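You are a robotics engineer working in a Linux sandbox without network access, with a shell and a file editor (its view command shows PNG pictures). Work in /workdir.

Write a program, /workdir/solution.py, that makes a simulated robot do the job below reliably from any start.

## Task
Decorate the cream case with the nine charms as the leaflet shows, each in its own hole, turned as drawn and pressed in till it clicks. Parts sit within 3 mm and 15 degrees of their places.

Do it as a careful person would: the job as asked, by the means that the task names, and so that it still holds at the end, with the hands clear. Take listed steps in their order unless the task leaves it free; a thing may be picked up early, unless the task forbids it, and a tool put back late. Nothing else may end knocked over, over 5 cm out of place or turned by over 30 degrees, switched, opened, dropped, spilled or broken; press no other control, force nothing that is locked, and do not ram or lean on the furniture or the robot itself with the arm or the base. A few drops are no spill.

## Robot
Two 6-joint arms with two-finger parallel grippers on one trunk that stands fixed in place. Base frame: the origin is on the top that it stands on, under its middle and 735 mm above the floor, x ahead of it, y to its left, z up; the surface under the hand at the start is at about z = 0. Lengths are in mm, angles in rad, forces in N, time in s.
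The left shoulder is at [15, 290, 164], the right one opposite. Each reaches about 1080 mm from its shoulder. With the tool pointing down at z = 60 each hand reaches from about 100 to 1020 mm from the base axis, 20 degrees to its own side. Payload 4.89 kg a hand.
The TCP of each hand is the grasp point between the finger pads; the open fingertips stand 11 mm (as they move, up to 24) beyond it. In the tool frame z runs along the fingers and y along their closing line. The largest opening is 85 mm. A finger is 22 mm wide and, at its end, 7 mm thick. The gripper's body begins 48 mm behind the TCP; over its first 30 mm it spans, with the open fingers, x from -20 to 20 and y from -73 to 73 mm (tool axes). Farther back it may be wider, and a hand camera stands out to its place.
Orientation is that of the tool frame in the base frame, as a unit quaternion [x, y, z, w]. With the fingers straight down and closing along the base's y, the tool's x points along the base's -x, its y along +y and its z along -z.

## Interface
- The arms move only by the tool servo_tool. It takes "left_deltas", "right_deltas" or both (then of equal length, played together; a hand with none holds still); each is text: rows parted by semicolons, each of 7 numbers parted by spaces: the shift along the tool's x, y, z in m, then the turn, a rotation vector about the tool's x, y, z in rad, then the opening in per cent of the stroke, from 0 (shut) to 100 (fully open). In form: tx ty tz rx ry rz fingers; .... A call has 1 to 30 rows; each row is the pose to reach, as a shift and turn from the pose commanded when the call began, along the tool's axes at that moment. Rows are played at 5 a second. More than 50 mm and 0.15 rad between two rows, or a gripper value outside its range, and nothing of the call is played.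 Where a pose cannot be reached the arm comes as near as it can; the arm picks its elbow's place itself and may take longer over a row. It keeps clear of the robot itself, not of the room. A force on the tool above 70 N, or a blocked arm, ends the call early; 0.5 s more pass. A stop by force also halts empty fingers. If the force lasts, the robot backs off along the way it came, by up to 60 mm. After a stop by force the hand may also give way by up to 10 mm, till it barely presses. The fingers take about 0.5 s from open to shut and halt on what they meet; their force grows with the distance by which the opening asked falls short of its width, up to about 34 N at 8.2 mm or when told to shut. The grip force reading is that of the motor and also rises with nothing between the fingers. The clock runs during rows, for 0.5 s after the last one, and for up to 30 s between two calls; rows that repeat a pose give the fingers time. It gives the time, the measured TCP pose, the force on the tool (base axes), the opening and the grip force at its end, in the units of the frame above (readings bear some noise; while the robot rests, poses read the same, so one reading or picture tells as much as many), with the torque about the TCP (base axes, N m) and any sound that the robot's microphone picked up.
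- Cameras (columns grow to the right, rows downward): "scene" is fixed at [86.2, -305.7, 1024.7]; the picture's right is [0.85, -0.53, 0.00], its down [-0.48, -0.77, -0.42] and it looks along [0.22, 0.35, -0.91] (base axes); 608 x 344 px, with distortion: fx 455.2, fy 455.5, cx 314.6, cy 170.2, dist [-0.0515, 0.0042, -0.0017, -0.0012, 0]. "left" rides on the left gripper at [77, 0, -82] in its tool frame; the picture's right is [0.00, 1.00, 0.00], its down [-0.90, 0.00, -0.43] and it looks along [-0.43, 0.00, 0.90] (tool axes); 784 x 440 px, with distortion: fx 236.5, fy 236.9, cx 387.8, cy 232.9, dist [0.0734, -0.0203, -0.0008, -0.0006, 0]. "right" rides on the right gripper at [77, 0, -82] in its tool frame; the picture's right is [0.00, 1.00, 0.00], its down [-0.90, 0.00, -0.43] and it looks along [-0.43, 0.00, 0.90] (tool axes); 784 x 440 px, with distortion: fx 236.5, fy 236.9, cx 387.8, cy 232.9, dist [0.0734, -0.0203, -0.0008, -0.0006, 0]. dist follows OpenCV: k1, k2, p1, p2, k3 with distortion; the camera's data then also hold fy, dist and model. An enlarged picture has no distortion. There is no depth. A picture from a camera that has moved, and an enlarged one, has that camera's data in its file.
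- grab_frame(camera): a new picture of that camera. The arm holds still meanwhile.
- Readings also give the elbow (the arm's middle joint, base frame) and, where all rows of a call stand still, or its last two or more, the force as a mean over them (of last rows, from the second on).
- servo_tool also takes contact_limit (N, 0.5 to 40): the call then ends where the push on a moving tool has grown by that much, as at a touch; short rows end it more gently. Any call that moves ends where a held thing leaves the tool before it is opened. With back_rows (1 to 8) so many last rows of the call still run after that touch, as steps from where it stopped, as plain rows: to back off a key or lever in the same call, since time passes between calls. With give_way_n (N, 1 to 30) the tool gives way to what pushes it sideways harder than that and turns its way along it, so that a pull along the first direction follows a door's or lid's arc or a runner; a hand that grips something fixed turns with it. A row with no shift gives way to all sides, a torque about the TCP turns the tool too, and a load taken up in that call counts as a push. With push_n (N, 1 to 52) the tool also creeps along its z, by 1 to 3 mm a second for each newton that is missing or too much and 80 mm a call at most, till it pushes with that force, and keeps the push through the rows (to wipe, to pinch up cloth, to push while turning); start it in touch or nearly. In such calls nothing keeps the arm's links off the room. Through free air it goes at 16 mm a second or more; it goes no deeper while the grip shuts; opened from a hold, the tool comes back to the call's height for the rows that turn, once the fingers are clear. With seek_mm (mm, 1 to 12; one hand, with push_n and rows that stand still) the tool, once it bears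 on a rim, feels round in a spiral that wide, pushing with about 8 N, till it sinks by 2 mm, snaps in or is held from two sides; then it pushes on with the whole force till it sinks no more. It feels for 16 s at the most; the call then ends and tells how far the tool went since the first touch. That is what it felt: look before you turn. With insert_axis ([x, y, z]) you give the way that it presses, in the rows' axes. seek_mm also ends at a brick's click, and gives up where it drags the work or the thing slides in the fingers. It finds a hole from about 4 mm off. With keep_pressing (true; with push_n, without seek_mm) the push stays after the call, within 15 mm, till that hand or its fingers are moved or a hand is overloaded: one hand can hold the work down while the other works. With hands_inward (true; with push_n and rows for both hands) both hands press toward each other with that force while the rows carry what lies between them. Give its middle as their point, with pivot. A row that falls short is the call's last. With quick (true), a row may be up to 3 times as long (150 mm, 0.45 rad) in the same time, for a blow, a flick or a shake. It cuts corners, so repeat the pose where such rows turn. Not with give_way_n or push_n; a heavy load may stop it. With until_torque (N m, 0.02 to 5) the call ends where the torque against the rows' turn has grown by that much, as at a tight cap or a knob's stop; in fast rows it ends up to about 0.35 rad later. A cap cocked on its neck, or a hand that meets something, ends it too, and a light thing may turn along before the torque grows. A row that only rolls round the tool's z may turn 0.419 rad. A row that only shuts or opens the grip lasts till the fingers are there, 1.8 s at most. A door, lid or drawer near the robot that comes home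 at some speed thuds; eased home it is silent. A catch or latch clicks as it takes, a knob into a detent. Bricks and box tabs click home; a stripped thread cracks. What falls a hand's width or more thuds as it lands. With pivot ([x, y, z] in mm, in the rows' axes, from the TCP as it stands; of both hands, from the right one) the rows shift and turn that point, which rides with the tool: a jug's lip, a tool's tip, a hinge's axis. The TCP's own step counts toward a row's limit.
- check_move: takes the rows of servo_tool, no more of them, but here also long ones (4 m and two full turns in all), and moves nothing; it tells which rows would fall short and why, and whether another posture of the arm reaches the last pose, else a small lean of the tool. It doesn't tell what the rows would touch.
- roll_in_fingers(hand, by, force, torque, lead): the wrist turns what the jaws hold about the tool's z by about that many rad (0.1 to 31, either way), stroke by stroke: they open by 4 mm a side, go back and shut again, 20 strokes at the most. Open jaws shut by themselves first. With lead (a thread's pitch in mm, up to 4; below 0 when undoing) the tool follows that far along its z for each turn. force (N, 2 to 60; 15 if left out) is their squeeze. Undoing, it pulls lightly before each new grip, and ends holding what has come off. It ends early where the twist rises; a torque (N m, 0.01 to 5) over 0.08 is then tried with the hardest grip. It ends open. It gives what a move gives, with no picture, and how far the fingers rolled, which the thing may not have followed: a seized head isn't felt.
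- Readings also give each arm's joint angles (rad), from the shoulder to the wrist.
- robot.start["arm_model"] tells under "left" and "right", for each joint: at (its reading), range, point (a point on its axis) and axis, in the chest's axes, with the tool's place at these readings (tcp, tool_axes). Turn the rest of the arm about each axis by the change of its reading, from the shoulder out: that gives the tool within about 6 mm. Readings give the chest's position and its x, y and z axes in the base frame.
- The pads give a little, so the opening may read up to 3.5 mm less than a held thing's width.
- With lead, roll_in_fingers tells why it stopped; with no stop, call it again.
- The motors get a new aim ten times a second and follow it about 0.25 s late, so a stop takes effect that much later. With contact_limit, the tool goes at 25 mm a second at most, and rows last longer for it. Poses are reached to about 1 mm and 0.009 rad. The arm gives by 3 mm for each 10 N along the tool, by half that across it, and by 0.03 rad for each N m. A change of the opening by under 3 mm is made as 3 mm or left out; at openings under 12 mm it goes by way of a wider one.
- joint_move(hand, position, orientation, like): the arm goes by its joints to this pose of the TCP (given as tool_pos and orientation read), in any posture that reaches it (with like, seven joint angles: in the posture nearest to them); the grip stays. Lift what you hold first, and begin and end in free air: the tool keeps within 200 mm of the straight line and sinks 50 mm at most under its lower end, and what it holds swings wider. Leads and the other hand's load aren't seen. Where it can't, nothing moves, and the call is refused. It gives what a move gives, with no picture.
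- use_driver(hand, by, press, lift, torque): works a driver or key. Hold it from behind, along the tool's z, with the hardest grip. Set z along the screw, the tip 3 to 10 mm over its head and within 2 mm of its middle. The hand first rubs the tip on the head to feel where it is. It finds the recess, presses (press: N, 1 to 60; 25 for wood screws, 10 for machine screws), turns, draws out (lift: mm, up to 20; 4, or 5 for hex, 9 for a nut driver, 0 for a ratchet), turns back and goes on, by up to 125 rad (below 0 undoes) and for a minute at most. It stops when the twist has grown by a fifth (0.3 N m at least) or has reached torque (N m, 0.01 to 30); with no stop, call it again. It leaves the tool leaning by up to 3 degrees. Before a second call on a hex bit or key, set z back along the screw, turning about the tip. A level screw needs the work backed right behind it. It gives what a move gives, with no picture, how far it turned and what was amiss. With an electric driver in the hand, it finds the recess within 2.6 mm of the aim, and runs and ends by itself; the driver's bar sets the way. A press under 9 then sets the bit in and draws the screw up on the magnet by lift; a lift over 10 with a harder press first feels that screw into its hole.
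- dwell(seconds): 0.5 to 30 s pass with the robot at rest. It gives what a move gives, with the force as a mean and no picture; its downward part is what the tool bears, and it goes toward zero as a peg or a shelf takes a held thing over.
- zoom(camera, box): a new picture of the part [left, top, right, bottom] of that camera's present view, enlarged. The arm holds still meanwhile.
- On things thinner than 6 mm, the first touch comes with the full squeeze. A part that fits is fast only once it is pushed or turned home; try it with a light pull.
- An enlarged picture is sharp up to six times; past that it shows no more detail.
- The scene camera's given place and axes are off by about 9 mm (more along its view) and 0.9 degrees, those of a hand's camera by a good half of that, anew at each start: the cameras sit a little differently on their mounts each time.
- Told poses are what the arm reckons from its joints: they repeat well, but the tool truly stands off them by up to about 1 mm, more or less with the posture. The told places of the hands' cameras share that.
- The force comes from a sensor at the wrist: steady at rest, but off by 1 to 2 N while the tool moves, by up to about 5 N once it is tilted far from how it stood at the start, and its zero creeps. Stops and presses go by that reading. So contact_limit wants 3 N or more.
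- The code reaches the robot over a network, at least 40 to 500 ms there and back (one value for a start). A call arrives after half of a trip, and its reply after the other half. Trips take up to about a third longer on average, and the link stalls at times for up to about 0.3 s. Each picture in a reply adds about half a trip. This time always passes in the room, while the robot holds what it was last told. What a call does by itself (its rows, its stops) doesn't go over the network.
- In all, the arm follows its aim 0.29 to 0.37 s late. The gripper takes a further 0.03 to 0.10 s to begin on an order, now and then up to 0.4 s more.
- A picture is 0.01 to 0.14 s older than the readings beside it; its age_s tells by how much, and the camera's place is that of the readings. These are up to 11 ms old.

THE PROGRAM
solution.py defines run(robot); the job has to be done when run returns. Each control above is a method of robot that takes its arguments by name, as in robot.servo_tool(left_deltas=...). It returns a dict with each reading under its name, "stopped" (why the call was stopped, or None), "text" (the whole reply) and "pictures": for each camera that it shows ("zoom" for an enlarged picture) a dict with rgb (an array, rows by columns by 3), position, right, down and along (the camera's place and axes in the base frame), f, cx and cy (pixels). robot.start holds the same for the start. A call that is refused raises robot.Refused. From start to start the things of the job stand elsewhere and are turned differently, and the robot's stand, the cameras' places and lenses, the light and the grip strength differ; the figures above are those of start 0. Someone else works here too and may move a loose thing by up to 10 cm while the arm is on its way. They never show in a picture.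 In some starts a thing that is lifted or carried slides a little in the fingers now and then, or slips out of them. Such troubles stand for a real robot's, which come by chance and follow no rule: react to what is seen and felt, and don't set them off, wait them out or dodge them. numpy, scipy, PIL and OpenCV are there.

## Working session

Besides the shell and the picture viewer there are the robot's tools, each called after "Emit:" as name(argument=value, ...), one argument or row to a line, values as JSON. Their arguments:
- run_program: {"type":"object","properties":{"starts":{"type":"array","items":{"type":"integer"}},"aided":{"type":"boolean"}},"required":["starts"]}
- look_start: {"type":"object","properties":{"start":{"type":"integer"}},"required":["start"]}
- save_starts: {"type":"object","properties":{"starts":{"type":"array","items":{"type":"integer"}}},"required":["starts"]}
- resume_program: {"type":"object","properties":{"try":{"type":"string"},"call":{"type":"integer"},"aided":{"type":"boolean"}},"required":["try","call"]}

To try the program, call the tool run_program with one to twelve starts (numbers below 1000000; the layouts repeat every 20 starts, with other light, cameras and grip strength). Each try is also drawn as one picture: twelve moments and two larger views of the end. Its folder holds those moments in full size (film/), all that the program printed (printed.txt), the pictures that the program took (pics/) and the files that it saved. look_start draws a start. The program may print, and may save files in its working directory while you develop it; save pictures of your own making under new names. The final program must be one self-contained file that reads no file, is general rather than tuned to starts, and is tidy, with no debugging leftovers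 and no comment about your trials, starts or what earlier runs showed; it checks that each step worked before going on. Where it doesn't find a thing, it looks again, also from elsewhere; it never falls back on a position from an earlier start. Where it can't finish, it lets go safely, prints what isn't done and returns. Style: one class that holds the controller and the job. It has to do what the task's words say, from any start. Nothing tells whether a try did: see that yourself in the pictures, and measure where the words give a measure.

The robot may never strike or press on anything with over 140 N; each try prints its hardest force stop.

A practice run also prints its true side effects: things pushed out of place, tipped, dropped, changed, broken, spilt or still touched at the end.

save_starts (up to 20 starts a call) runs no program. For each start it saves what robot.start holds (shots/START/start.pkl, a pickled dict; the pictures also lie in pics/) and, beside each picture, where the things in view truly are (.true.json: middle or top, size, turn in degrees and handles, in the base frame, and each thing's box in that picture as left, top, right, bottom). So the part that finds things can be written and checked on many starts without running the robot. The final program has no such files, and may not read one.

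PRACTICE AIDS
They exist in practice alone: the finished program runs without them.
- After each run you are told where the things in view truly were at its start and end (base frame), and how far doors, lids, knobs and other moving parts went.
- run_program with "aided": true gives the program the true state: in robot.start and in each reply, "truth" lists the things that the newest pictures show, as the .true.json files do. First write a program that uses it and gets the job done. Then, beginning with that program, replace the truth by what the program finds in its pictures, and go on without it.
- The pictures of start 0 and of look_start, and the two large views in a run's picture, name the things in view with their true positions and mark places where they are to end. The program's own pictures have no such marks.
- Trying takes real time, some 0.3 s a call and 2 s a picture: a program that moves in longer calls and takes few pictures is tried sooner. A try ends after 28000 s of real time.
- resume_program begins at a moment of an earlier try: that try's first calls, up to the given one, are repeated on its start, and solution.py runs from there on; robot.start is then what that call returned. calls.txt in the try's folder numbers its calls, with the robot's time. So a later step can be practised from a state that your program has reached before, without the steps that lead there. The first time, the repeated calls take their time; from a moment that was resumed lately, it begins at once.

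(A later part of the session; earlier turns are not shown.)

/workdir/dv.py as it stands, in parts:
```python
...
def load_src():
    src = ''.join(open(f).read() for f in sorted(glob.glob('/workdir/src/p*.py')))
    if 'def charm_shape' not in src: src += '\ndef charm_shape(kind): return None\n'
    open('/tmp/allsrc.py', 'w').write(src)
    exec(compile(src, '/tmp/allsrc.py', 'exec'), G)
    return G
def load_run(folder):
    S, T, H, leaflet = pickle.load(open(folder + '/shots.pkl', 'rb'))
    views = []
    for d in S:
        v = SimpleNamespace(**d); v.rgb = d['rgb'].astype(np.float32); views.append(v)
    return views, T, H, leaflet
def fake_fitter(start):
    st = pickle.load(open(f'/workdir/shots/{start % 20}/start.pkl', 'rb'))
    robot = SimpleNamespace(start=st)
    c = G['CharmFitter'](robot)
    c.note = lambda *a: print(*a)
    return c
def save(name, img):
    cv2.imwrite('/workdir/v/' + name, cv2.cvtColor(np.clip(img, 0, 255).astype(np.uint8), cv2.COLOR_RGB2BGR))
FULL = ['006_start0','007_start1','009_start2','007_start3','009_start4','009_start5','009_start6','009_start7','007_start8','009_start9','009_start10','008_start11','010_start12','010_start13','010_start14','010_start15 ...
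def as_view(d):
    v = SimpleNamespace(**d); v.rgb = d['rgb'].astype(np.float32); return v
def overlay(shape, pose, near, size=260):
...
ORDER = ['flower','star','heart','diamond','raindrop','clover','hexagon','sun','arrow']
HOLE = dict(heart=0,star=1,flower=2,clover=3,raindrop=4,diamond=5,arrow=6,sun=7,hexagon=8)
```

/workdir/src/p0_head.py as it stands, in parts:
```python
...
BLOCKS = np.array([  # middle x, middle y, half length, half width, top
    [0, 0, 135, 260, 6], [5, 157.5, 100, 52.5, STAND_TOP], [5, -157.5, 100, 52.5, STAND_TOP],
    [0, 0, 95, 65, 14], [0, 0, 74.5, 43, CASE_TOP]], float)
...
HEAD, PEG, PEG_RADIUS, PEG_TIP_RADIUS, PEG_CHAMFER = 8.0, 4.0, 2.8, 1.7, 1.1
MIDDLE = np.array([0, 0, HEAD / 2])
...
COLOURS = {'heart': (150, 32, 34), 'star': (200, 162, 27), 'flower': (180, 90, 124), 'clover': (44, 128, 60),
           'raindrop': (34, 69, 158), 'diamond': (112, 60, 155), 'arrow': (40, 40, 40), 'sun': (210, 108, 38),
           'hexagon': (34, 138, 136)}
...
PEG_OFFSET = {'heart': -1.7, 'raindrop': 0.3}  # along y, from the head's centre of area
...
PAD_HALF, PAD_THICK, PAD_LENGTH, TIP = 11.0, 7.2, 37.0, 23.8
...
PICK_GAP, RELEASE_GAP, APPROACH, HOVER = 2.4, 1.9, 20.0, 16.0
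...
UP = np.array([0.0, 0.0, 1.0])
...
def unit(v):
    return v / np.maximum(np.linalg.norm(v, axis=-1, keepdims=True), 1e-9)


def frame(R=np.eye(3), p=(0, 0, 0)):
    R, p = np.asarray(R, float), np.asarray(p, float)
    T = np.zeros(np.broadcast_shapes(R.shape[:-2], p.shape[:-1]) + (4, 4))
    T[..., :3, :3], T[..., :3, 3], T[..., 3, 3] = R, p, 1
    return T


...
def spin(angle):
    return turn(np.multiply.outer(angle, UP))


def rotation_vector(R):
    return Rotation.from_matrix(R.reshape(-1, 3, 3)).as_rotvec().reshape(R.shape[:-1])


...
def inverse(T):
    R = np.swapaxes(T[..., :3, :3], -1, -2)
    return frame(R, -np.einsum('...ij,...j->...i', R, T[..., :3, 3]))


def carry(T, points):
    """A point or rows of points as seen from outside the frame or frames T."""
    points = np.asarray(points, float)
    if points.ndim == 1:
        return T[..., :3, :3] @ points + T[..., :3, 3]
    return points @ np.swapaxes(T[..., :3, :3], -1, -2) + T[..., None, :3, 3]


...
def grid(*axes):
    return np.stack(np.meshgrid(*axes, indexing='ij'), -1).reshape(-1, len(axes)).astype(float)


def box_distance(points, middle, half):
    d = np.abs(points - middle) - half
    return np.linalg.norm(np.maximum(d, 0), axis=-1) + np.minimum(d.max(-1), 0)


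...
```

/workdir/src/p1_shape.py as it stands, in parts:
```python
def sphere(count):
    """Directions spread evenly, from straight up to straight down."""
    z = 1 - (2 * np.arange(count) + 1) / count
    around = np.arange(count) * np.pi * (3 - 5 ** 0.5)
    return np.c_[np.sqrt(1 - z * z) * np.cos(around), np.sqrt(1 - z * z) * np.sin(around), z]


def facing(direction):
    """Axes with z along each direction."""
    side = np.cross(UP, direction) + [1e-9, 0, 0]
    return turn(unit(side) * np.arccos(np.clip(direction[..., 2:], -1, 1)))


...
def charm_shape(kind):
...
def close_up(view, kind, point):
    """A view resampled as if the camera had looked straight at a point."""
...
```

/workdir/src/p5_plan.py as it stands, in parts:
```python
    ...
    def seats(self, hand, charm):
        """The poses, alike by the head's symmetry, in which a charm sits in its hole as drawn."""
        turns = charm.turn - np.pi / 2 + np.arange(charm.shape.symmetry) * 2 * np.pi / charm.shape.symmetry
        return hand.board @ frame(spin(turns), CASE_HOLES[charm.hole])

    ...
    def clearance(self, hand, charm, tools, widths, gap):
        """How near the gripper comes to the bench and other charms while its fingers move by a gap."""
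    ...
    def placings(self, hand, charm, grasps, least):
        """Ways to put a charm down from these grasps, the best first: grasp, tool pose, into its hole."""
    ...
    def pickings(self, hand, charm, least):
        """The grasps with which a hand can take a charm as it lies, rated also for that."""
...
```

View /workdir/runs/014_start0/film.png

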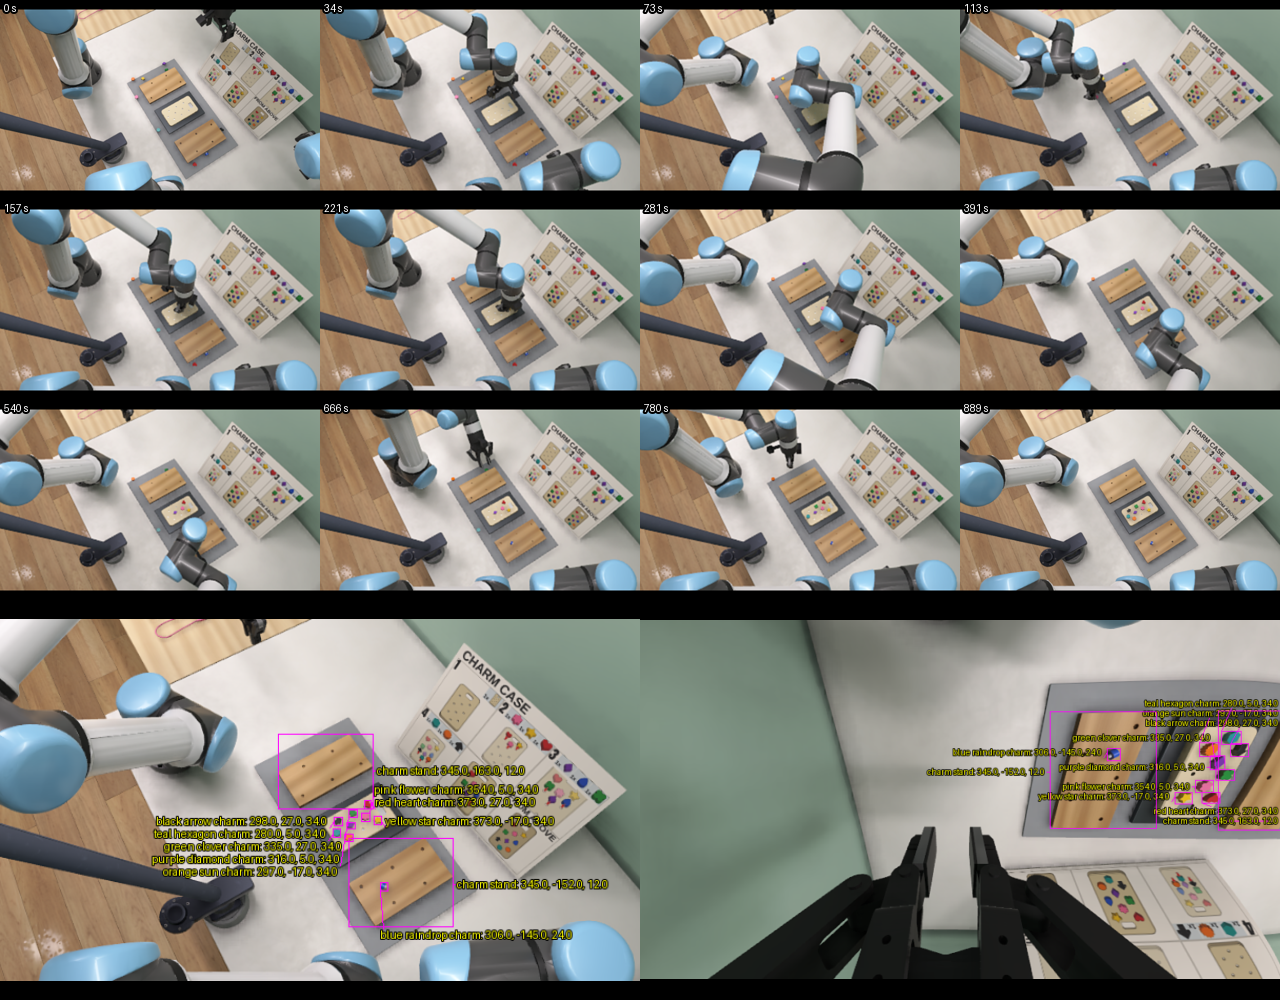

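```bash
cd /workdir && cat > t26.py <<'E'
from dv import *
globals().update(load_src())
np.set_printoptions(suppress=True,precision=1)
GL=pickle.load(open(sys.argv[1]+'/glances.pkl','rb')); S={k:charm_shape(k) for k in COLOURS}
ims=[]
for g in GL:
    if g['n'] in map(int,sys.argv[2:]):
        v=as_view(g['view']); P=g['pose'] if g['pose'] is not None else g['expected']
        for name,Q in (('exp',g['expected']),('fit',P)):
            tool=inverse(Q)@v.tool
            print(g['n'],g['kind'],name,'corners z',carry(tool, grid([-PAD_HALF, PAD_HALF], [0], [TIP]))[..., 2],'slant',np.degrees(np.arccos(-tool[2,2])).round(1),'rot',np.degrees(rotation_vector(v.tool[:3,:3].T@Q[:3,:3]@g['expected'][:3,:3].T@v.tool[:3,:3])), 'mid',carry(inverse(tool),MIDDLE), g['truth'][0].get('tilt'))
        near=close_up(v,g['kind'],carry(P,MIDDLE)); ims.append(overlay(S[g['kind']],P,near,240))
while len(ims)%5: ims.append(ims[0]*0)
save('gl.png',np.vstack([np.hstack(ims[i:i+5]) for i in range(0,len(ims),5)]))
E
python t26.py runs/014_start0 111 166 242 354 359 394 445 568 659 789
```

```text
111 flower exp corners z [1.4 1.5] slant 0.5 rot [-0.  0. -0.] mid [ 0.4  0.  21.2] 4
111 flower fit corners z [1.9 0.9] slant 5.6 rot [-4.4  2.8  0.4] mid [ 0.2  0.  21.2] 4
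166 star exp corners z [2.3 2.4] slant 0.4 rot [-0.  0. -0.] mid [ 0.1 -0.9 22.2] 5
166 star fit corners z [2.2 1.2] slant 5.8 rot [5.7 2.5 0.6] mid [-0.9 -0.9 21.4] 5
242 heart exp corners z [12.7  1.8] slant 29.8 rot [-0.  0. -0.] mid [12.  -0.  20.7] 30
242 heart fit corners z [12.4  1.4] slant 30.1 rot [-3.6  0.2  0.3] mid [11.6 -0.  20.4] 30
354 raindrop exp corners z [ 1.6 23.6] slant 90.0 rot [ 0. -0.  0.] mid [-8.6  1.2 38.6] 90
354 raindrop fit corners z [ 1.6 23.6] slant 90.2 rot [ 0.2 -0.2 -0.2] mid [-8.7  1.2 38.5] 90
359 raindrop exp corners z [ 1.9 23.9] slant 90.0 rot [-0. -0.  0.] mid [-8.9  0.3 19.6] 90
359 raindrop fit corners z [ 2.2 24. ] slant 93.3 rot [ 5.5 -3.6 -5.7] mid [-8.9  0.6 19.7] 90
394 raindrop exp corners z [2. 2.] slant 89.5 rot [-0.  0. -0.] mid [ 0.6 -2.  20.6] 87
394 raindrop fit corners z [1.8 2. ] slant 85.5 rot [4.  0.8 0.6] mid [ 0.3 -1.8 20.4] 87
445 raindrop exp corners z [1.9 2.1] slant 89.6 rot [ 0. -0.  0.] mid [-0.3  2.  19.2] 90
445 raindrop fit corners z [3.2 2. ] slant 91.1 rot [1.6 0.  3.6] mid [-0.3  1.5 19.2] 90
568 raindrop exp corners z [2.  2.3] slant 89.6 rot [ 0.  0. -0.] mid [-7.3  2.  21.3] 89
568 raindrop fit corners z [2.4 2.1] slant 92.2 rot [  2.6 -19.7   1.2] mid [-7.8  1.8 20.9] 89
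659 clover exp corners z [2.8 2.8] slant 0.2 rot [ 0.  0. -0.] mid [-8.   0.  22.6] 43
659 clover fit corners z [2.7 3.8] slant 6.1 rot [-5.3 -3.4 -6.4] mid [-8.2  0.2 22.6] 43
789 arrow exp corners z [12.4  1.1] slant 31.0 rot [-0. -0.  0.] mid [ 3.2 -0.3 25.1] 52
789 arrow fit corners z [12.8  0.8] slant 32.9 rot [-0.7  1.9  0.8] mid [ 3.1 -0.4 25.1] 52
```

View /workdir/v/gl.png

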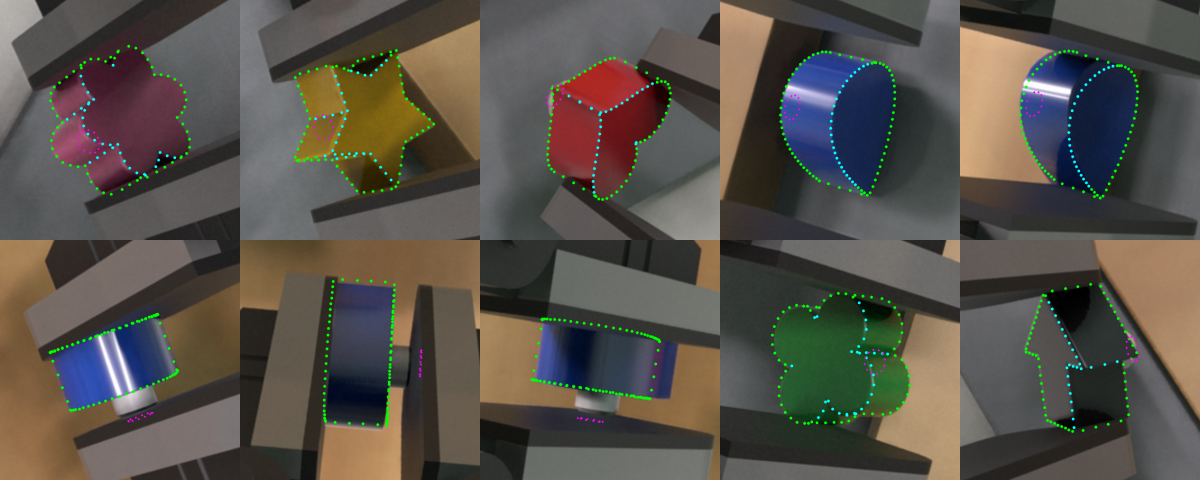

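```bash
cd /workdir && cat > t27.py <<'E'
from dv import *
globals().update(load_src())
from multiprocessing import Pool
CAL=pickle.load(open('cal.pkl','rb')); c=fake_fitter(0); c.leaflet=pickle.load(open('runs/'+FULL[0]+'/shots.pkl','rb'))[3]
for s,h in c.hands.items(): h.mount,h.board=CAL[0][s]
def stable(shape):
    rim=np.c_[shape.hull,np.zeros(len(shape.hull))]; P=np.vstack([rim,rim+HEAD*UP,shape.peg]); H=ConvexHull(P)
    com=np.array([0,-PEG_OFFSET.get(shape.kind,0)*0.94,3.65]); out=[]
    ups=sphere(600)
    for _ in range(400):
        low=P[(ups@P.T).argmin(1)]-com
        ups=unit(ups+0.002*(low-ups*np.sum(low*ups,1,keepdims=True)))
    for u in ups:
        tw=spin(np.arange(shape.symmetry)*2*np.pi/shape.symmetry)@u; tw=np.vstack([tw,tw*[-1,1,1]])
        for o in out:
            if (tw@o[0]).max()>np.cos(0.2): o[1]+=1; break
        else: out.append([u,1])
    return [o for o in out if o[1]>3]
def job(k):
    ch=c.charms[k]; ch.hole=HOLE[k]; out=[]; h=c.hands['right']
    for k2 in ORDER:
        o=c.charms[k2]; o.hole=HOLE[k2]; o.pose=inverse(h.board)@c.seats(h,o)[0] if ORDER.index(k2)<ORDER.index(k) else None
    for u,n in stable(ch.shape):
        res=[]
        for yaw in (0,2,4):
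            R=spin(yaw)@facing(u).T; ch.pose=frame(R,[5,-165,18-(ch.shape.points@R.T)[:,2].min()])
            g=c.pickings(h,ch,0.8); p=next(c.placings(h,ch,g,0.8),None) if len(g) else None
            if p is None: res.append('NONE'); continue
            gr,tool,final=p; base=ch.shape.grasps.merit[np.abs(ch.shape.grasps.tool-gr.tool).sum((1,2)).argmin()]
            t2=np.degrees(np.arccos((tool@inverse(gr.tool))[2,2].clip(-1,1))); pick=ch.pose@gr.tool
            res.append(f'{"HOLE" if final else "st%.0f"%t2} w{gr.width:.0f} g{base:.1f} r{c.clearance(h,ch,(h.board@pick)[None],np.array([gr.width]),PICK_GAP)[0]:.1f} ty{np.degrees(np.arcsin(abs(pick[2,1]))):.0f}')
        out.append(f'{k} tilt {np.degrees(np.arccos(u[2])):.0f} dir {np.degrees(np.arctan2(abs(u[0]),u[1])):.0f} p {n/6:.0f}%: '+' | '.join(res))
    return out
if __name__=='__main__':
    with Pool(2) as p: print(*sum(p.map(job,ORDER),[]),sep='\n')
E
export OMP_NUM_THREADS=1 OPENBLAS_NUM_THREADS=1; time python t27.py
```

```text
flower tilt 0 dir 90 p 1%: HOLE w16 g5.0 r6.5 ty0 | HOLE w16 g5.0 r6.5 ty0 | HOLE w16 g5.0 r6.5 ty0
flower tilt 32 dir 150 p 29%: HOLE w18 g3.8 r4.5 ty0 | HOLE w18 g3.8 r4.5 ty0 | HOLE w18 g3.8 r4.5 ty0
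flower tilt 90 dir 90 p 43%: st40 w18 g3.8 r3.8 ty0 | st40 w18 g3.8 r3.8 ty0 | st40 w18 g3.8 r3.8 ty0
flower tilt 179 dir 64 p 27%: st180 w16 g5.0 r2.5 ty0 | st180 w16 g5.0 r2.5 ty0 | st180 w16 g5.0 r2.5 ty0
star tilt 0 dir 90 p 1%: HOLE w17 g5.0 r6.5 ty0 | HOLE w17 g5.0 r6.5 ty0 | HOLE w17 g5.0 r6.5 ty0
star tilt 32 dir 144 p 28%: HOLE w18 g3.3 r4.3 ty2 | HOLE w18 g3.3 r4.3 ty2 | HOLE w18 g3.3 r4.3 ty2
star tilt 26 dir 105 p 1%: HOLE w18 g3.4 r3.6 ty2 | HOLE w18 g3.4 r3.6 ty2 | HOLE w18 g3.4 r3.6 ty2
star tilt 90 dir 72 p 44%: st40 w18 g3.8 r5.0 ty2 | st40 w18 g3.8 r5.0 ty2 | st40 w18 g3.8 r5.0 ty2
star tilt 180 dir 22 p 27%: st100 w18 g2.1 r2.0 ty0 | st100 w18 g2.1 r2.0 ty0 | st100 w18 g3.0 r1.9 ty0
heart tilt 33 dir 179 p 15%: HOLE w18 g1.8 r1.9 ty0 | HOLE w18 g1.8 r1.9 ty0 | HOLE w18 g1.8 r1.9 ty0
heart tilt 25 dir 132 p 1%: HOLE w17 g4.0 r2.5 ty9 | HOLE w17 g4.0 r2.5 ty9 | HOLE w17 g4.0 r2.5 ty9
heart tilt 45 dir 48 p 11%: st20 w17 g1.9 r2.0 ty13 | HOLE w17 g1.5 r1.5 ty13 | HOLE w17 g1.5 r1.5 ty13
heart tilt 32 dir 75 p 1%: HOLE w16 g2.0 r1.7 ty8 | HOLE w16 g2.0 r1.7 ty8 | HOLE w16 g2.0 r1.7 ty8
heart tilt 90 dir 48 p 28%: st90 w12 g3.0 r2.5 ty0 | st90 w12 g3.0 r2.5 ty0 | st90 w12 g3.0 r2.5 ty0
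heart tilt 90 dir 180 p 18%: st40 w18 g3.5 r2.8 ty0 | st90 w18 g3.9 r2.8 ty0 | st40 w18 g3.5 r2.8 ty0
heart tilt 90 dir 109 p 1%: st30 w17 g4.3 r4.7 ty1 | st30 w17 g4.3 r4.7 ty1 | st30 w17 g4.3 r4.7 ty1
heart tilt 180 dir 73 p 25%: st90 w17 g1.5 r2.0 ty0 | st90 w17 g1.5 r2.0 ty0 | st90 w17 g1.5 r2.0 ty0
diamond tilt 0 dir 90 p 1%: HOLE w12 g5.0 r6.5 ty0 | HOLE w12 g5.0 r6.5 ty0 | HOLE w12 g5.0 r6.5 ty0
diamond tilt 36 dir 134 p 25%: HOLE w12 g4.5 r2.6 ty6 | HOLE w12 g4.5 r2.6 ty6 | HOLE w12 g4.5 r2.6 ty6
diamond tilt 90 dir 54 p 51%: st90 w12 g3.0 r2.4 ty0 | st90 w12 g3.0 r2.4 ty0 | st90 w12 g3.0 r2.4 ty0
diamond tilt 179 dir 54 p 23%: st180 w12 g5.0 r2.4 ty0 | st100 w15 g3.0 r1.9 ty0 | st100 w15 g3.0 r1.9 ty0
raindrop tilt 0 dir 1 p 1%: HOLE w19 g4.3 r6.5 ty0 | HOLE w19 g4.3 r6.5 ty0 | HOLE w19 g4.3 r6.5 ty0
raindrop tilt 31 dir 15 p 6%: HOLE w14 g2.4 r2.4 ty3 | HOLE w14 g2.4 r2.4 ty3 | HOLE w14 g2.4 r2.4 ty3
raindrop tilt 36 dir 91 p 4%: HOLE w19 g3.8 r3.9 ty1 | HOLE w19 g3.8 r3.9 ty1 | HOLE w19 g3.8 r3.9 ty1
raindrop tilt 40 dir 117 p 14%: HOLE w18 g1.7 r1.6 ty4 | HOLE w18 g1.7 r1.6 ty4 | HOLE w18 g1.7 r1.6 ty4
raindrop tilt 31 dir 45 p 2%: HOLE w15 g0.5 r4.6 ty1 | HOLE w15 g2.7 r3.0 ty8 | HOLE w15 g2.7 r3.0 ty8
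raindrop tilt 90 dir 116 p 35%: st90 w12 g3.0 r3.2 ty0 | st90 w12 g3.0 r3.2 ty0 | st90 w12 g3.0 r3.2 ty0
raindrop tilt 90 dir 5 p 6%: st40 w14 g4.4 r2.3 ty5 | st40 w14 g4.4 r2.3 ty5 | st40 w14 g4.4 r2.3 ty5
raindrop tilt 90 dir 47 p 4%: st40 w15 g3.0 r2.3 ty4 | st40 w15 g3.0 r2.3 ty4 | st40 w15 g3.0 r2.3 ty4
raindrop tilt 90 dir 27 p 2%: st40 w15 g3.8 r4.0 ty3 | st40 w15 g3.8 r4.0 ty3 | st40 w15 g3.8 r4.0 ty3
raindrop tilt 180 dir 179 p 25%: st100 w14 g3.2 r1.6 ty0 | st180 w14 g5.0 r2.5 ty0 | st100 w14 g3.2 r1.6 ty0
clover tilt 0 dir 90 p 1%: HOLE w16 g5.0 r6.5 ty0 | HOLE w16 g5.0 r6.5 ty0 | HOLE w16 g5.0 r6.5 ty0
clover tilt 33 dir 179 p 24%: HOLE w16 g4.7 r3.3 ty0 | HOLE w16 g3.2 r2.8 ty0 | HOLE w16 g4.7 r3.3 ty0
clover tilt 28 dir 45 p 4%: HOLE w18 g3.6 r2.7 ty7 | HOLE w18 g3.6 r2.7 ty7 | HOLE w18 g3.6 r2.7 ty7
clover tilt 90 dir 0 p 42%: st40 w16 g4.5 r3.8 ty0 | st40 w16 g4.5 r3.8 ty0 | st40 w16 g4.5 r3.8 ty0
clover tilt 179 dir 40 p 28%: st180 w16 g5.0 r2.4 ty0 | st180 w16 g5.0 r2.4 ty0 | st180 w16 g5.0 r2.4 ty0
hexagon tilt 0 dir 90 p 1%: HOLE w15 g5.0 r6.5 ty0 | HOLE w15 g5.0 r6.5 ty0 | HOLE w15 g5.0 r6.5 ty0
hexagon tilt 34 dir 150 p 28%: HOLE w18 g3.8 r5.2 ty0 | HOLE w18 g3.8 r5.2 ty0 | HOLE w18 g3.8 r5.2 ty0
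hexagon tilt 90 dir 30 p 45%: st40 w18 g3.8 r3.5 ty0 | st40 w18 g3.8 r3.5 ty0 | st40 w18 g3.8 r3.5 ty0
hexagon tilt 179 dir 0 p 26%: st180 w15 g5.0 r2.5 ty0 | st180 w15 g5.0 r2.5 ty0 | st180 w15 g5.0 r2.5 ty0
sun tilt 0 dir 90 p 1%: HOLE w17 g4.8 r6.5 ty0 | HOLE w17 g4.8 r6.5 ty0 | HOLE w17 g4.8 r6.5 ty0
sun tilt 30 dir 165 p 30%: HOLE w17 g4.5 r4.7 ty0 | HOLE w17 g4.5 r4.7 ty0 | HOLE w17 g4.5 r4.7 ty0
sun tilt 90 dir 15 p 41%: st40 w17 g4.4 r3.3 ty0 | st40 w17 g4.4 r3.3 ty0 | st40 w17 g4.4 r3.3 ty0
sun tilt 179 dir 53 p 28%: st100 w18 g3.0 r2.0 ty0 | st100 w18 g3.0 r2.0 ty0 | st100 w18 g3.0 r2.1 ty0
arrow tilt 0 dir 90 p 1%: HOLE w18 g5.0 r6.5 ty0 | HOLE w18 g5.0 r6.5 ty0 | HOLE w18 g5.0 r6.5 ty0
arrow tilt 37 dir 135 p 13%: HOLE w16 g3.1 r6.9 ty3 | HOLE w16 g3.1 r6.9 ty3 | HOLE w16 g3.1 r6.9 ty3
arrow tilt 34 dir 64 p 10%: HOLE w18 g2.1 r4.5 ty9 | HOLE w18 g2.1 r4.5 ty9 | HOLE w18 g2.1 r4.5 ty9
arrow tilt 32 dir 0 p 4%: st0 w18 g4.3 r4.4 ty0 | st0 w18 g4.3 r4.4 ty0 | st0 w18 g4.3 r4.4 ty0
arrow tilt 90 dir 135 p 22%: st40 w16 g4.8 r3.7 ty5 | st40 w16 g4.8 r3.7 ty5 | st40 w16 g4.8 r3.7 ty5
arrow tilt 90 dir 63 p 16%: st40 w18 g3.2 r2.6 ty7 | st40 w18 g3.2 r2.6 ty7 | st40 w18 g3.2 r2.6 ty7
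arrow tilt 90 dir 0 p 7%: st40 w18 g4.3 r3.7 ty0 | st40 w18 g4.3 r3.7 ty0 | st40 w18 g4.3 r3.7 ty0
arrow tilt 180 dir 44 p 26%: st100 w16 g2.6 r1.9 ty0 | st100 w18 g3.0 r2.0 ty0 | st100 w18 g3.0 r2.0 ty0
real	0m23.907s
user	0m39.603s
sys	0m0.830s
```

```bash
cd /workdir && cat > t28.py <<'E'
from dv import *
globals().update(load_src())
D=pickle.load(open('set.pkl','rb')); R=pickle.load(open('fits.pkl','rb')); c=fake_fitter(0); h=c.hands['left']; h.board=np.eye(4)
from collections import Counter
cnt=Counter(); ims=[]
for e,r in zip(D,R):
    if r['share']<0.7: continue
    P=inverse(e['board'])@r['pose']; tilt=np.degrees(np.arccos(P[2,2].clip(-1,1))); S=c.charms[e['kind']].shape
    cl='up' if tilt<10 else 'tilt' if tilt<70 else 'side' if tilt<120 else 'down'; cnt[cl]+=1
    pts=carry(P,S.points); flat=pts.copy(); flat[:,2]=10
    d=min(box_distance(flat[:,:2],b[:2],b[2:4]).min() for b in BLOCKS[1:])
    if cl in('side','down') or d<6:
        print(e['start'],e['kind'],cl,round(tilt),P[:3,3].round(),'z',P[:2,2].round(1),'wall %.1f'%d,'h %.1f'%np.ptp(pts[:,2]))
print(cnt)
E
python t28.py
```

```text
0 clover tilt 42 [ 63. 217.  12.] z [0.  0.7] wall -0.2 h 18.0
0 raindrop side 90 [  -5. -216.   13.] z [-0.1 -1. ] wall 2.4 h 14.6
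0 arrow tilt 50 [ 110. -168.   13.] z [0.7 0.2] wall -0.4 h 17.5
1 heart tilt 30 [ 117. -143.   11.] z [0.5 0. ] wall 4.8 h 15.4
2 sun down 179 [ 72. 298.   8.] z [-0. -0.] wall 79.3 h 12.3
2 flower down 179 [-174. -127.    8.] z [ 0. -0.] wall 69.7 h 12.1
3 raindrop side 89 [149. -55.   8.] z [0.8 0.6] wall 49.5 h 14.6
3 diamond up 1 [ 85. 125.  19.] z [0. 0.] wall -24.6 h 12.2
3 arrow down 179 [  19. -302.    9.] z [-0.  0.] wall 83.6 h 12.2
3 sun up 0 [-90. 220.  11.] z [0. 0.] wall 1.0 h 12.0
4 clover up 1 [-79. -95.  10.] z [-0.  0.] wall 0.9 h 12.1
4 diamond side 90 [-105.  190.   13.] z [-1.  -0.2] wall 6.0 h 12.2
4 hexagon up 1 [-18.  94.  10.] z [-0.  0.] wall 2.3 h 12.1
5 heart side 90 [ 151. -181.    7.] z [ 1.  -0.1] wall 41.4 h 15.7
5 flower tilt 54 [ -91. -214.   14.] z [ 0.  -0.8] wall -0.7 h 17.9
6 flower tilt 53 [ -99. -198.   14.] z [-0.8 -0. ] wall -1.8 h 19.1
7 heart tilt 30 [ 117. -154.   11.] z [-0.2  0.5] wall 0.9 h 15.4
7 flower up 0 [-108.  152.   10.] z [-0.  0.] wall 4.1 h 12.1
8 arrow up 1 [  45. -221.   10.] z [ 0. -0.] wall 1.4 h 12.2
8 hexagon side 90 [-104.  112.   14.] z [-1.   0.1] wall 5.0 h 15.3
9 clover side 89 [-147.   22.    9.] z [-1.  -0.2] wall 47.8 h 15.8
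9 arrow tilt 39 [ 94. -97.  11.] z [0.1 0.6] wall 0.6 h 16.2
9 sun up 1 [-17. 224.  10.] z [-0. -0.] wall 5.0 h 12.1
11 flower side 90 [-104. -126.   15.] z [-1.  0.] wall 5.0 h 16.4
11 sun up 1 [-61. 222.  11.] z [-0. -0.] wall 3.1 h 12.1
11 hexagon up 1 [-104.  192.   11.] z [0. 0.] wall 1.5 h 12.2
12 heart up 9 [ 68. -94.  11.] z [ 0.1 -0.1] wall 0.3 h 13.4
12 flower tilt 49 [-101. -173.   13.] z [-0.7  0.1] wall -0.2 h 17.6
12 clover down 179 [ 19. 298.   9.] z [-0.  0.] wall 79.9 h 12.2
12 raindrop up 1 [  77. -223.   10.] z [-0. -0.] wall 3.1 h 12.2
12 sun down 180 [-170.  172.    8.] z [0. 0.] wall 66.4 h 12.1
12 diamond side 92 [-152.  215.    7.] z [-1.  -0.3] wall 53.0 h 12.5
13 heart tilt 31 [ 11. -89.  11.] z [-0.5 -0.1] wall 5.7 h 15.4
13 raindrop side 90 [ 95. -97.  14.] z [0.1 1. ] wall 3.4 h 14.5
13 sun down 179 [ 67. 282.   9.] z [ 0. -0.] wall 63.0 h 12.3
13 star up 0 [-110. -131.   10.] z [-0. -0.] wall 5.5 h 12.1
14 star side 91 [-154.   94.    9.] z [-1.   0.1] wall 55.6 h 17.5
14 flower up 0 [-55.  91.  10.] z [0. 0.] wall 5.7 h 12.0
14 arrow side 91 [  97. -282.    7.] z [-0.1 -1. ] wall 67.7 h 15.8
15 heart side 89 [  84. -217.   13.] z [-0.3 -0.9] wall 2.4 h 16.0
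15 arrow tilt 39 [ 85. -99.  13.] z [0.  0.6] wall 0.1 h 17.4
16 star tilt 40 [ 49. 218.  12.] z [-0.1  0.6] wall 0.2 h 17.3
16 clover down 179 [-62. 291.   8.] z [-0.  0.] wall 72.0 h 12.1
16 sun tilt 50 [-83. 100.  13.] z [-0.  -0.8] wall -0.5 h 18.5
17 heart side 90 [ 114. -180.   15.] z [ 0.8 -0.6] wall 3.7 h 16.2
18 raindrop up 1 [ 67. -91.  10.] z [ 0. -0.] wall 5.5 h 12.1
18 diamond up 3 [ 85. 125.  18.] z [-0. -0.] wall -24.3 h 12.5
19 flower side 90 [-104. -153.   15.] z [-1.   0.1] wall 5.1 h 16.5
19 clover tilt 56 [-100.  155.   14.] z [-0.8  0.2] wall -0.2 h 17.5
19 hexagon up 0 [ 31. 225.  10.] z [ 0. -0.] wall 5.9 h 12.1
Counter({'up': 121, 'tilt': 31, 'side': 14, 'down': 7})
```

```bash
cd /workdir && sed -n 352,360p runs/014_start0/calls.txt | cut -c1-150; cat > solution.py <<'E'
import numpy as np
def run(robot):
    def show(t, r): print(t, r['time_s'], r['right_tool_pos'], r['right_wrist_force'], r['right_opening'], r['right_grip_force'], (r['stopped'] or '')[:90], [(x['centre'], x.get('tilt'), x['yaw']) for x in r.get('truth') or [] if 'raindrop' in x['name']])
    show('start', robot.start)
    for o in (18.5, 15, 11, 0):
        r = robot.servo_tool(right_deltas=f'0 0 0 0 0 0 {o/0.85:.2f}', contact_limit=12); show(o, r)
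E
```

```text
352 376.7 s servo_tool
353 378.1 s servo_tool
354 378.2 s zoom
355 379.7 s servo_tool
356 382.1 s servo_tool
357 383.1 s servo_tool
358 384.2 s servo_tool
359 384.4 s zoom
360 385.0 s check_move
```

Emit:
resume_program(
  try="014_start0",
  call=356,
  aided=true,
)

```text
start 0: the program ran to its end; ended at 388 s after 4 calls; force stops 0; side effects: charm board is still touched; charm raindrop is still touched; picture: runs/015_start0/film.png
truly, at the start (base frame, mm): red heart charm middle [269.0, -221.0, 12.0], turned 148.0 degrees; yellow star charm middle [282.0, 242.0, 12.0], turned 9.0 degrees; pink flower charm middle [209.0, 171.0, 12.0], turned -147.0 degrees; green clover charm middle [403.0, 223.0, 14.0], turned 154.0 degrees; blue raindrop charm middle [336.0, -214.0, 12.0], turned 176.0 degrees; purple diamond charm middle [413.0, 261.0, 12.0], turned -107.0 degrees; black arrow charm middle [451.0, -161.0, 14.0], turned 54.0 degrees; orange sun charm middle [240.0, 264.0, 12.0], turned 103.0 degrees; teal hexagon charm middle [215.0, -19.0, 12.0], turned 46.0 degrees; charm case leaflet middle [642.0, -65.0, 133.0], turned -84.0 degrees; cream charm case middle [340.0, 5.0, 25.0], turned -90.0 degrees; charm stand middle [345.0, 163.0, 12.0], turned -90.0 degrees; steel case form middle [340.0, 5.0, 17.0], turned -90.0 degrees; charm case board middle [340.0, 5.0, 3.0], turned -90.0 degrees; charm stand middle [345.0, -152.0, 12.0], turned -90.0 degrees
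truly, at the end (base frame, mm): red heart charm middle [373.0, 27.0, 34.0], turned -90.0 degrees; yellow star charm middle [372.0, -17.0, 34.0], turned 126.0 degrees; pink flower charm middle [354.0, 5.0, 34.0], turned -90.0 degrees; green clover charm middle [403.0, 223.0, 14.0], turned 154.0 degrees; blue raindrop charm middle [334.0, -214.0, 14.0], turned 176.0 degrees; purple diamond charm middle [316.0, 5.0, 34.0], turned -91.0 degrees; black arrow charm middle [451.0, -161.0, 14.0], turned 54.0 degrees; orange sun charm middle [240.0, 264.0, 12.0], turned 103.0 degrees; teal hexagon charm middle [215.0, -19.0, 12.0], turned 46.0 degrees; charm stand middle [345.0, -152.0, 12.0], turned -90.0 degrees; cream charm case middle [340.0, 5.0, 25.0], turned -90.0 degrees; steel case form middle [340.0, 5.0, 17.0], turned -90.0 degrees; charm case board middle [340.0, 5.0, 3.0], turned -90.0 degrees; charm case leaflet middle [642.0, -65.0, 133.0], turned -84.0 degrees; charm stand middle [345.0, 163.0, 12.0], turned -90.0 degrees
start 382.1 [333.8, -224.4, 30.4] [-0.3, 0.3, 0.3] 22.4 0.0  [([336.0, -214.0, 12.0], 90, 176.0)]
18.5 383.2 [333.8, -224.4, 30.4] [-0.4, 0.3, 0.3] 18.5 0.1  [([336.0, -214.0, 12.0], 90, 176.0)]
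15 385.0 [332.7, -224.5, 30.4] [-0.6, 0.2, 0.3] 17.7 7.4 stopped in row 1 (right hand): the held thing left the tool; the commanded pose is now the [([334.0, -214.0, 13.0], 90, 176.0)]
11 386.6 [332.7, -224.5, 30.4] [-0.6, 0.2, 0.5] 17.2 19.4  [([334.0, -214.0, 14.0], 90, 176.0)]
0 388.1 [332.7, -224.5, 30.4] [-0.8, 0.5, 0.4] 17.2 33.9  [([334.0, -214.0, 14.0], 90, 176.0)]
```

```bash
cd /workdir && cat > solution.py <<'E'
import numpy as np
def run(robot):
    p = np.array(robot.start['right_tool_pos']); cmd = p.copy(); out = []
    for d in [(0,0,-5),(0,0,0),(0,0,0),(0,0,-.5),(0,0,-.5),(0,0,.5),(0,0,.5),(0,0,0),(0,0,10),(0,0,0),(0,0,-10),(0,0,-.3),(3,0,0),(.4,0,0),(-.4,0,0),(0,0,0),(0,3,0),(0,.4,0),(0,-.4,0),(0,0,0),(0,0,20),(0,0,20),(0,0,-20),(0,0,-20)]:
        r = robot.servo_tool(right_deltas=f'{-d[0]/1000} {d[1]/1000} {-d[2]/1000} 0 0 0 100'); cmd += d
        print(d, (np.array(r['right_tool_pos']) - cmd).round(1), r['right_orientation'])
E
```

```text
(no output)
```

Emit:
run_program(
  starts=[0],
  aided=true,
)

```text
start 0: the program ran to its end; ended at 24 s after 24 calls; force stops 0; side effects: none; picture: runs/016_start0/film.png
truly, at the start (base frame, mm): red heart charm middle [269.0, -221.0, 12.0], turned 148.0 degrees; yellow star charm middle [282.0, 242.0, 12.0], turned 9.0 degrees; pink flower charm middle [209.0, 171.0, 12.0], turned -147.0 degrees; green clover charm middle [403.0, 223.0, 14.0], turned 154.0 degrees; blue raindrop charm middle [336.0, -214.0, 12.0], turned 176.0 degrees; purple diamond charm middle [413.0, 261.0, 12.0], turned -107.0 degrees; black arrow charm middle [451.0, -161.0, 14.0], turned 54.0 degrees; orange sun charm middle [240.0, 264.0, 12.0], turned 103.0 degrees; teal hexagon charm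 middle [215.0, -19.0, 12.0], turned 46.0 degrees; charm case leaflet middle [642.0, -65.0, 133.0], turned -84.0 degrees; cream charm case middle [340.0, 5.0, 25.0], turned -90.0 degrees; charm stand middle [345.0, 163.0, 12.0], turned -90.0 degrees; steel case form middle [340.0, 5.0, 17.0], turned -90.0 degrees; charm case board middle [340.0, 5.0, 3.0], turned -90.0 degrees; charm stand middle [345.0, -152.0, 12.0], turned -90.0 degrees
truly, at the end (base frame, mm): red heart charm middle [269.0, -221.0, 12.0], turned 148.0 degrees; yellow star charm middle [282.0, 242.0, 12.0], turned 9.0 degrees; pink flower charm middle [209.0, 171.0, 12.0], turned -147.0 degrees; green clover charm middle [403.0, 223.0, 14.0], turned 154.0 degrees; blue raindrop charm middle [336.0, -214.0, 12.0], turned 176.0 degrees; purple diamond charm middle [413.0, 261.0, 12.0], turned -107.0 degrees; black arrow charm middle [451.0, -161.0, 14.0], turned 54.0 degrees; orange sun charm middle [240.0, 264.0, 12.0], turned 103.0 degrees; teal hexagon charm middle [215.0, -19.0, 12.0], turned 46.0 degrees; charm case leaflet middle [642.0, -65.0, 133.0], turned -84.0 degrees; cream charm case middle [340.0, 5.0, 25.0], turned -90.0 degrees; charm stand middle [345.0, 163.0, 12.0], turned -90.0 degrees; steel case form middle [340.0, 5.0, 17.0], turned -90.0 degrees; charm case board middle [340.0, 5.0, 3.0], turned -90.0 degrees; charm stand middle [345.0, -152.0, 12.0], turned -90.0 degrees
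(0, 0, -5) [ 0.  -0.1  0.1] [0.0, 1.0, 0.0, 0.0]
(0, 0, 0) [ 0.  -0.1  0. ] [0.0, 1.0, 0.0, 0.0]
(0, 0, 0) [ 0.  -0.1  0.1] [0.0, 1.0, 0.0, 0.0]
(0, 0, -0.5) [ 0.  -0.1  0.5] [0.0, 1.0, 0.0, 0.0]
(0, 0, -0.5) [ 0.2  0.  -0.1] [0.0, 1.0, 0.0, 0.0]
(0, 0, 0.5) [ 0.1 -0.2  0.4] [0.0, 1.0, 0.0, 0.0]
(0, 0, 0.5) [ 0.1 -0.2 -0.2] [0.0, 1.0, 0.0, 0.0]
(0, 0, 0) [ 0.1 -0.2 -0.1] [0.0, 1.0, 0.0, 0.0]
(0, 0, 10) [ 0.   0.  -0.4] [0.0, 1.0, 0.0, 0.0]
(0, 0, 0) [ 0.1  0.  -0.5] [0.0, 1.0, 0.0, 0.0]
(0, 0, -10) [ 0.1  0.  -0.2] [0.0, 1.0, 0.0, 0.0]
(0, 0, -0.3) [0.1 0.1 0.3] [0.0, 1.0, 0.0, 0.0]
(3, 0, 0) [-0.3 -0.2  0.3] [0.0, 1.0, 0.0, 0.0]
(0.4, 0, 0) [-0.8 -0.2  0.3] [0.0, 1.0, 0.0, 0.0]
(-0.4, 0, 0) [-0.3 -0.2  0.3] [0.0, 1.0, 0.0, 0.0]
(0, 0, 0) [-0.3 -0.2  0.3] [0.0, 1.0, 0.0, 0.0]
(0, 3, 0) [ 0.2 -0.1  0.4] [0.0, 1.0, 0.0, 0.0]
(0, 0.4, 0) [ 0.3 -0.4  0.3] [0.0, 1.0, 0.0, 0.0]
(0, -0.4, 0) [0.3 0.  0.3] [0.0, 1.0, 0.0, 0.0]
(0, 0, 0) [0.3 0.  0.3] [0.0, 1.0, 0.0, 0.0]
(0, 0, 20) [ 0.2  0.3 -0.1] [0.0, 1.0, 0.0, 0.0]
(0, 0, 20) [0.1 0.1 0.2] [0.0, 1.0, 0.0, 0.0]
(0, 0, -20) [ 0.3 -0.1 -0.1] [0.0, 1.0, 0.0, -0.001]
(0, 0, -20) [0.8 0.  0.2] [0.0, 1.0, 0.0, 0.0]
```

```bash
cd /workdir && head -30 runs/016_start0/printed.txt
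```

```text
(0, 0, -5) [ 0.  -0.1  0.1] [0.0, 1.0, 0.0, 0.0]
(0, 0, 0) [ 0.  -0.1  0. ] [0.0, 1.0, 0.0, 0.0]
(0, 0, 0) [ 0.  -0.1  0.1] [0.0, 1.0, 0.0, 0.0]
(0, 0, -0.5) [ 0.  -0.1  0.5] [0.0, 1.0, 0.0, 0.0]
(0, 0, -0.5) [ 0.2  0.  -0.1] [0.0, 1.0, 0.0, 0.0]
(0, 0, 0.5) [ 0.1 -0.2  0.4] [0.0, 1.0, 0.0, 0.0]
(0, 0, 0.5) [ 0.1 -0.2 -0.2] [0.0, 1.0, 0.0, 0.0]
(0, 0, 0) [ 0.1 -0.2 -0.1] [0.0, 1.0, 0.0, 0.0]
(0, 0, 10) [ 0.   0.  -0.4] [0.0, 1.0, 0.0, 0.0]
(0, 0, 0) [ 0.1  0.  -0.5] [0.0, 1.0, 0.0, 0.0]
(0, 0, -10) [ 0.1  0.  -0.2] [0.0, 1.0, 0.0, 0.0]
(0, 0, -0.3) [0.1 0.1 0.3] [0.0, 1.0, 0.0, 0.0]
(3, 0, 0) [-0.3 -0.2  0.3] [0.0, 1.0, 0.0, 0.0]
(0.4, 0, 0) [-0.8 -0.2  0.3] [0.0, 1.0, 0.0, 0.0]
(-0.4, 0, 0) [-0.3 -0.2  0.3] [0.0, 1.0, 0.0, 0.0]
(0, 0, 0) [-0.3 -0.2  0.3] [0.0, 1.0, 0.0, 0.0]
(0, 3, 0) [ 0.2 -0.1  0.4] [0.0, 1.0, 0.0, 0.0]
(0, 0.4, 0) [ 0.3 -0.4  0.3] [0.0, 1.0, 0.0, 0.0]
(0, -0.4, 0) [0.3 0.  0.3] [0.0, 1.0, 0.0, 0.0]
(0, 0, 0) [0.3 0.  0.3] [0.0, 1.0, 0.0, 0.0]
(0, 0, 20) [ 0.2  0.3 -0.1] [0.0, 1.0, 0.0, 0.0]
(0, 0, 20) [0.1 0.1 0.2] [0.0, 1.0, 0.0, 0.0]
(0, 0, -20) [ 0.3 -0.1 -0.1] [0.0, 1.0, 0.0, -0.001]
(0, 0, -20) [0.8 0.  0.2] [0.0, 1.0, 0.0, 0.0]
```

```bash
cd /workdir && sed -n 659,664p runs/014_start0/calls.txt; cat > solution.py <<'E'
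def run(robot):
    print(robot.start['text'][:1800])
E
```

```text
659 673.2 s zoom
660 673.9 s check_move
661 678.6 s servo_tool
662 678.8 s check_move
663 681.1 s servo_tool
664 682.4 s servo_tool
```

Emit:
resume_program(
  try="014_start0",
  call=661,
)

```text
start 0: the program ran to its end; ended at 676 s after 0 calls; force stops 1, the hardest at 70 N; side effects: charm clover is still touched; picture: runs/017_start0/film.png
truly, at the start (base frame, mm): red heart charm middle [269.0, -221.0, 12.0], turned 148.0 degrees; yellow star charm middle [282.0, 242.0, 12.0], turned 9.0 degrees; pink flower charm middle [209.0, 171.0, 12.0], turned -147.0 degrees; green clover charm middle [403.0, 223.0, 14.0], turned 154.0 degrees; blue raindrop charm middle [336.0, -214.0, 12.0], turned 176.0 degrees; purple diamond charm middle [413.0, 261.0, 12.0], turned -107.0 degrees; black arrow charm middle [451.0, -161.0, 14.0], turned 54.0 degrees; orange sun charm middle [240.0, 264.0, 12.0], turned 103.0 degrees; teal hexagon charm middle [215.0, -19.0, 12.0], turned 46.0 degrees; charm case leaflet middle [642.0, -65.0, 133.0], turned -84.0 degrees; cream charm case middle [340.0, 5.0, 25.0], turned -90.0 degrees; charm stand middle [345.0, 163.0, 12.0], turned -90.0 degrees; steel case form middle [340.0, 5.0, 17.0], turned -90.0 degrees; charm case board middle [340.0, 5.0, 3.0], turned -90.0 degrees; charm stand middle [345.0, -152.0, 12.0], turned -90.0 degrees
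truly, at the end (base frame, mm): red heart charm middle [373.0, 27.0, 34.0], turned -90.0 degrees; yellow star charm middle [372.0, -17.0, 34.0], turned 126.0 degrees; pink flower charm middle [354.0, 5.0, 34.0], turned -90.0 degrees; green clover charm middle [345.0, 42.0, 59.0], turned 21.0 degrees; blue raindrop charm middle [183.0, -209.0, 6.0], turned 128.0 degrees; purple diamond charm middle [316.0, 5.0, 34.0], turned -91.0 degrees; black arrow charm middle [451.0, -161.0, 14.0], turned 53.0 degrees; orange sun charm middle [240.0, 264.0, 12.0], turned 103.0 degrees; teal hexagon charm middle [215.0, -19.0, 12.0], turned 46.0 degrees; cream charm case middle [340.0, 5.0, 25.0], turned -90.0 degrees; steel case form middle [340.0, 5.0, 17.0], turned -90.0 degrees; charm case board middle [340.0, 5.0, 3.0], turned -90.0 degrees; charm stand middle [345.0, 163.0, 12.0], turned -90.0 degrees; charm stand middle [345.0, -152.0, 12.0], turned -90.0 degrees; charm case leaflet middle [642.0, -65.0, 133.0], turned -84.0 degrees
time_s: 676.3
left_tool_pos: [341.4, 53.2, 84.4]
left_orientation: [0.436, 0.896, -0.052, -0.062]
left_wrist_force: [-0.4, -0.9, 0.3]
left_ft_torque: [0.12, -0.08, 0.0]
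left_opening: 16.4
left_grip_force: 34.1
left_joint angles: [0.559, 0.14, 0.0, 2.124, 2.15, 1.456, -0.354]
left_elbow: [105.9, 382.9, 585.0]
right_tool_pos: [492.3, -293.0, 269.5]
right_orientation: [-0.386, 0.923, 0.0, 0.001]
right_wrist_force: [-0.1, 0.9, -0.2]
right_ft_torque: [-0.11, 0.0, 0.0]
right_opening: 18.7
right_grip_force: 0.1
right_joint angles: [-0.017, -0.131, 0.0, 1.892, 1.763, 1.569, -0.81]
right_elbow: [4.8, -412.0, 584.9]
left joints allow a turn about the tool's z of: [2.618, -3.316]
chest position: [0.2, -0.0, 164.1]
chest axes: [[1.0, 0.0, 0.0], [0.0, 1.0, 0.0], [0.0, 0.0, 1.0]]
stops so far: 1, the hardest at 70 N
```

```bash
cd /workdir && head -30 runs/017_start0/printed.txt | cut -c1-400
```

```text
time_s: 676.3
left_tool_pos: [341.4, 53.2, 84.4]
left_orientation: [0.436, 0.896, -0.052, -0.062]
left_wrist_force: [-0.4, -0.9, 0.3]
left_ft_torque: [0.12, -0.08, 0.0]
left_opening: 16.4
left_grip_force: 34.1
left_joint angles: [0.559, 0.14, 0.0, 2.124, 2.15, 1.456, -0.354]
left_elbow: [105.9, 382.9, 585.0]
right_tool_pos: [492.3, -293.0, 269.5]
right_orientation: [-0.386, 0.923, 0.0, 0.001]
right_wrist_force: [-0.1, 0.9, -0.2]
right_ft_torque: [-0.11, 0.0, 0.0]
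right_opening: 18.7
right_grip_force: 0.1
right_joint angles: [-0.017, -0.131, 0.0, 1.892, 1.763, 1.569, -0.81]
right_elbow: [4.8, -412.0, 584.9]
left joints allow a turn about the tool's z of: [2.618, -3.316]
chest position: [0.2, -0.0, 164.1]
chest axes: [[1.0, 0.0, 0.0], [0.0, 1.0, 0.0], [0.0, 0.0, 1.0]]
stops so far: 1, the hardest at 70 N
```

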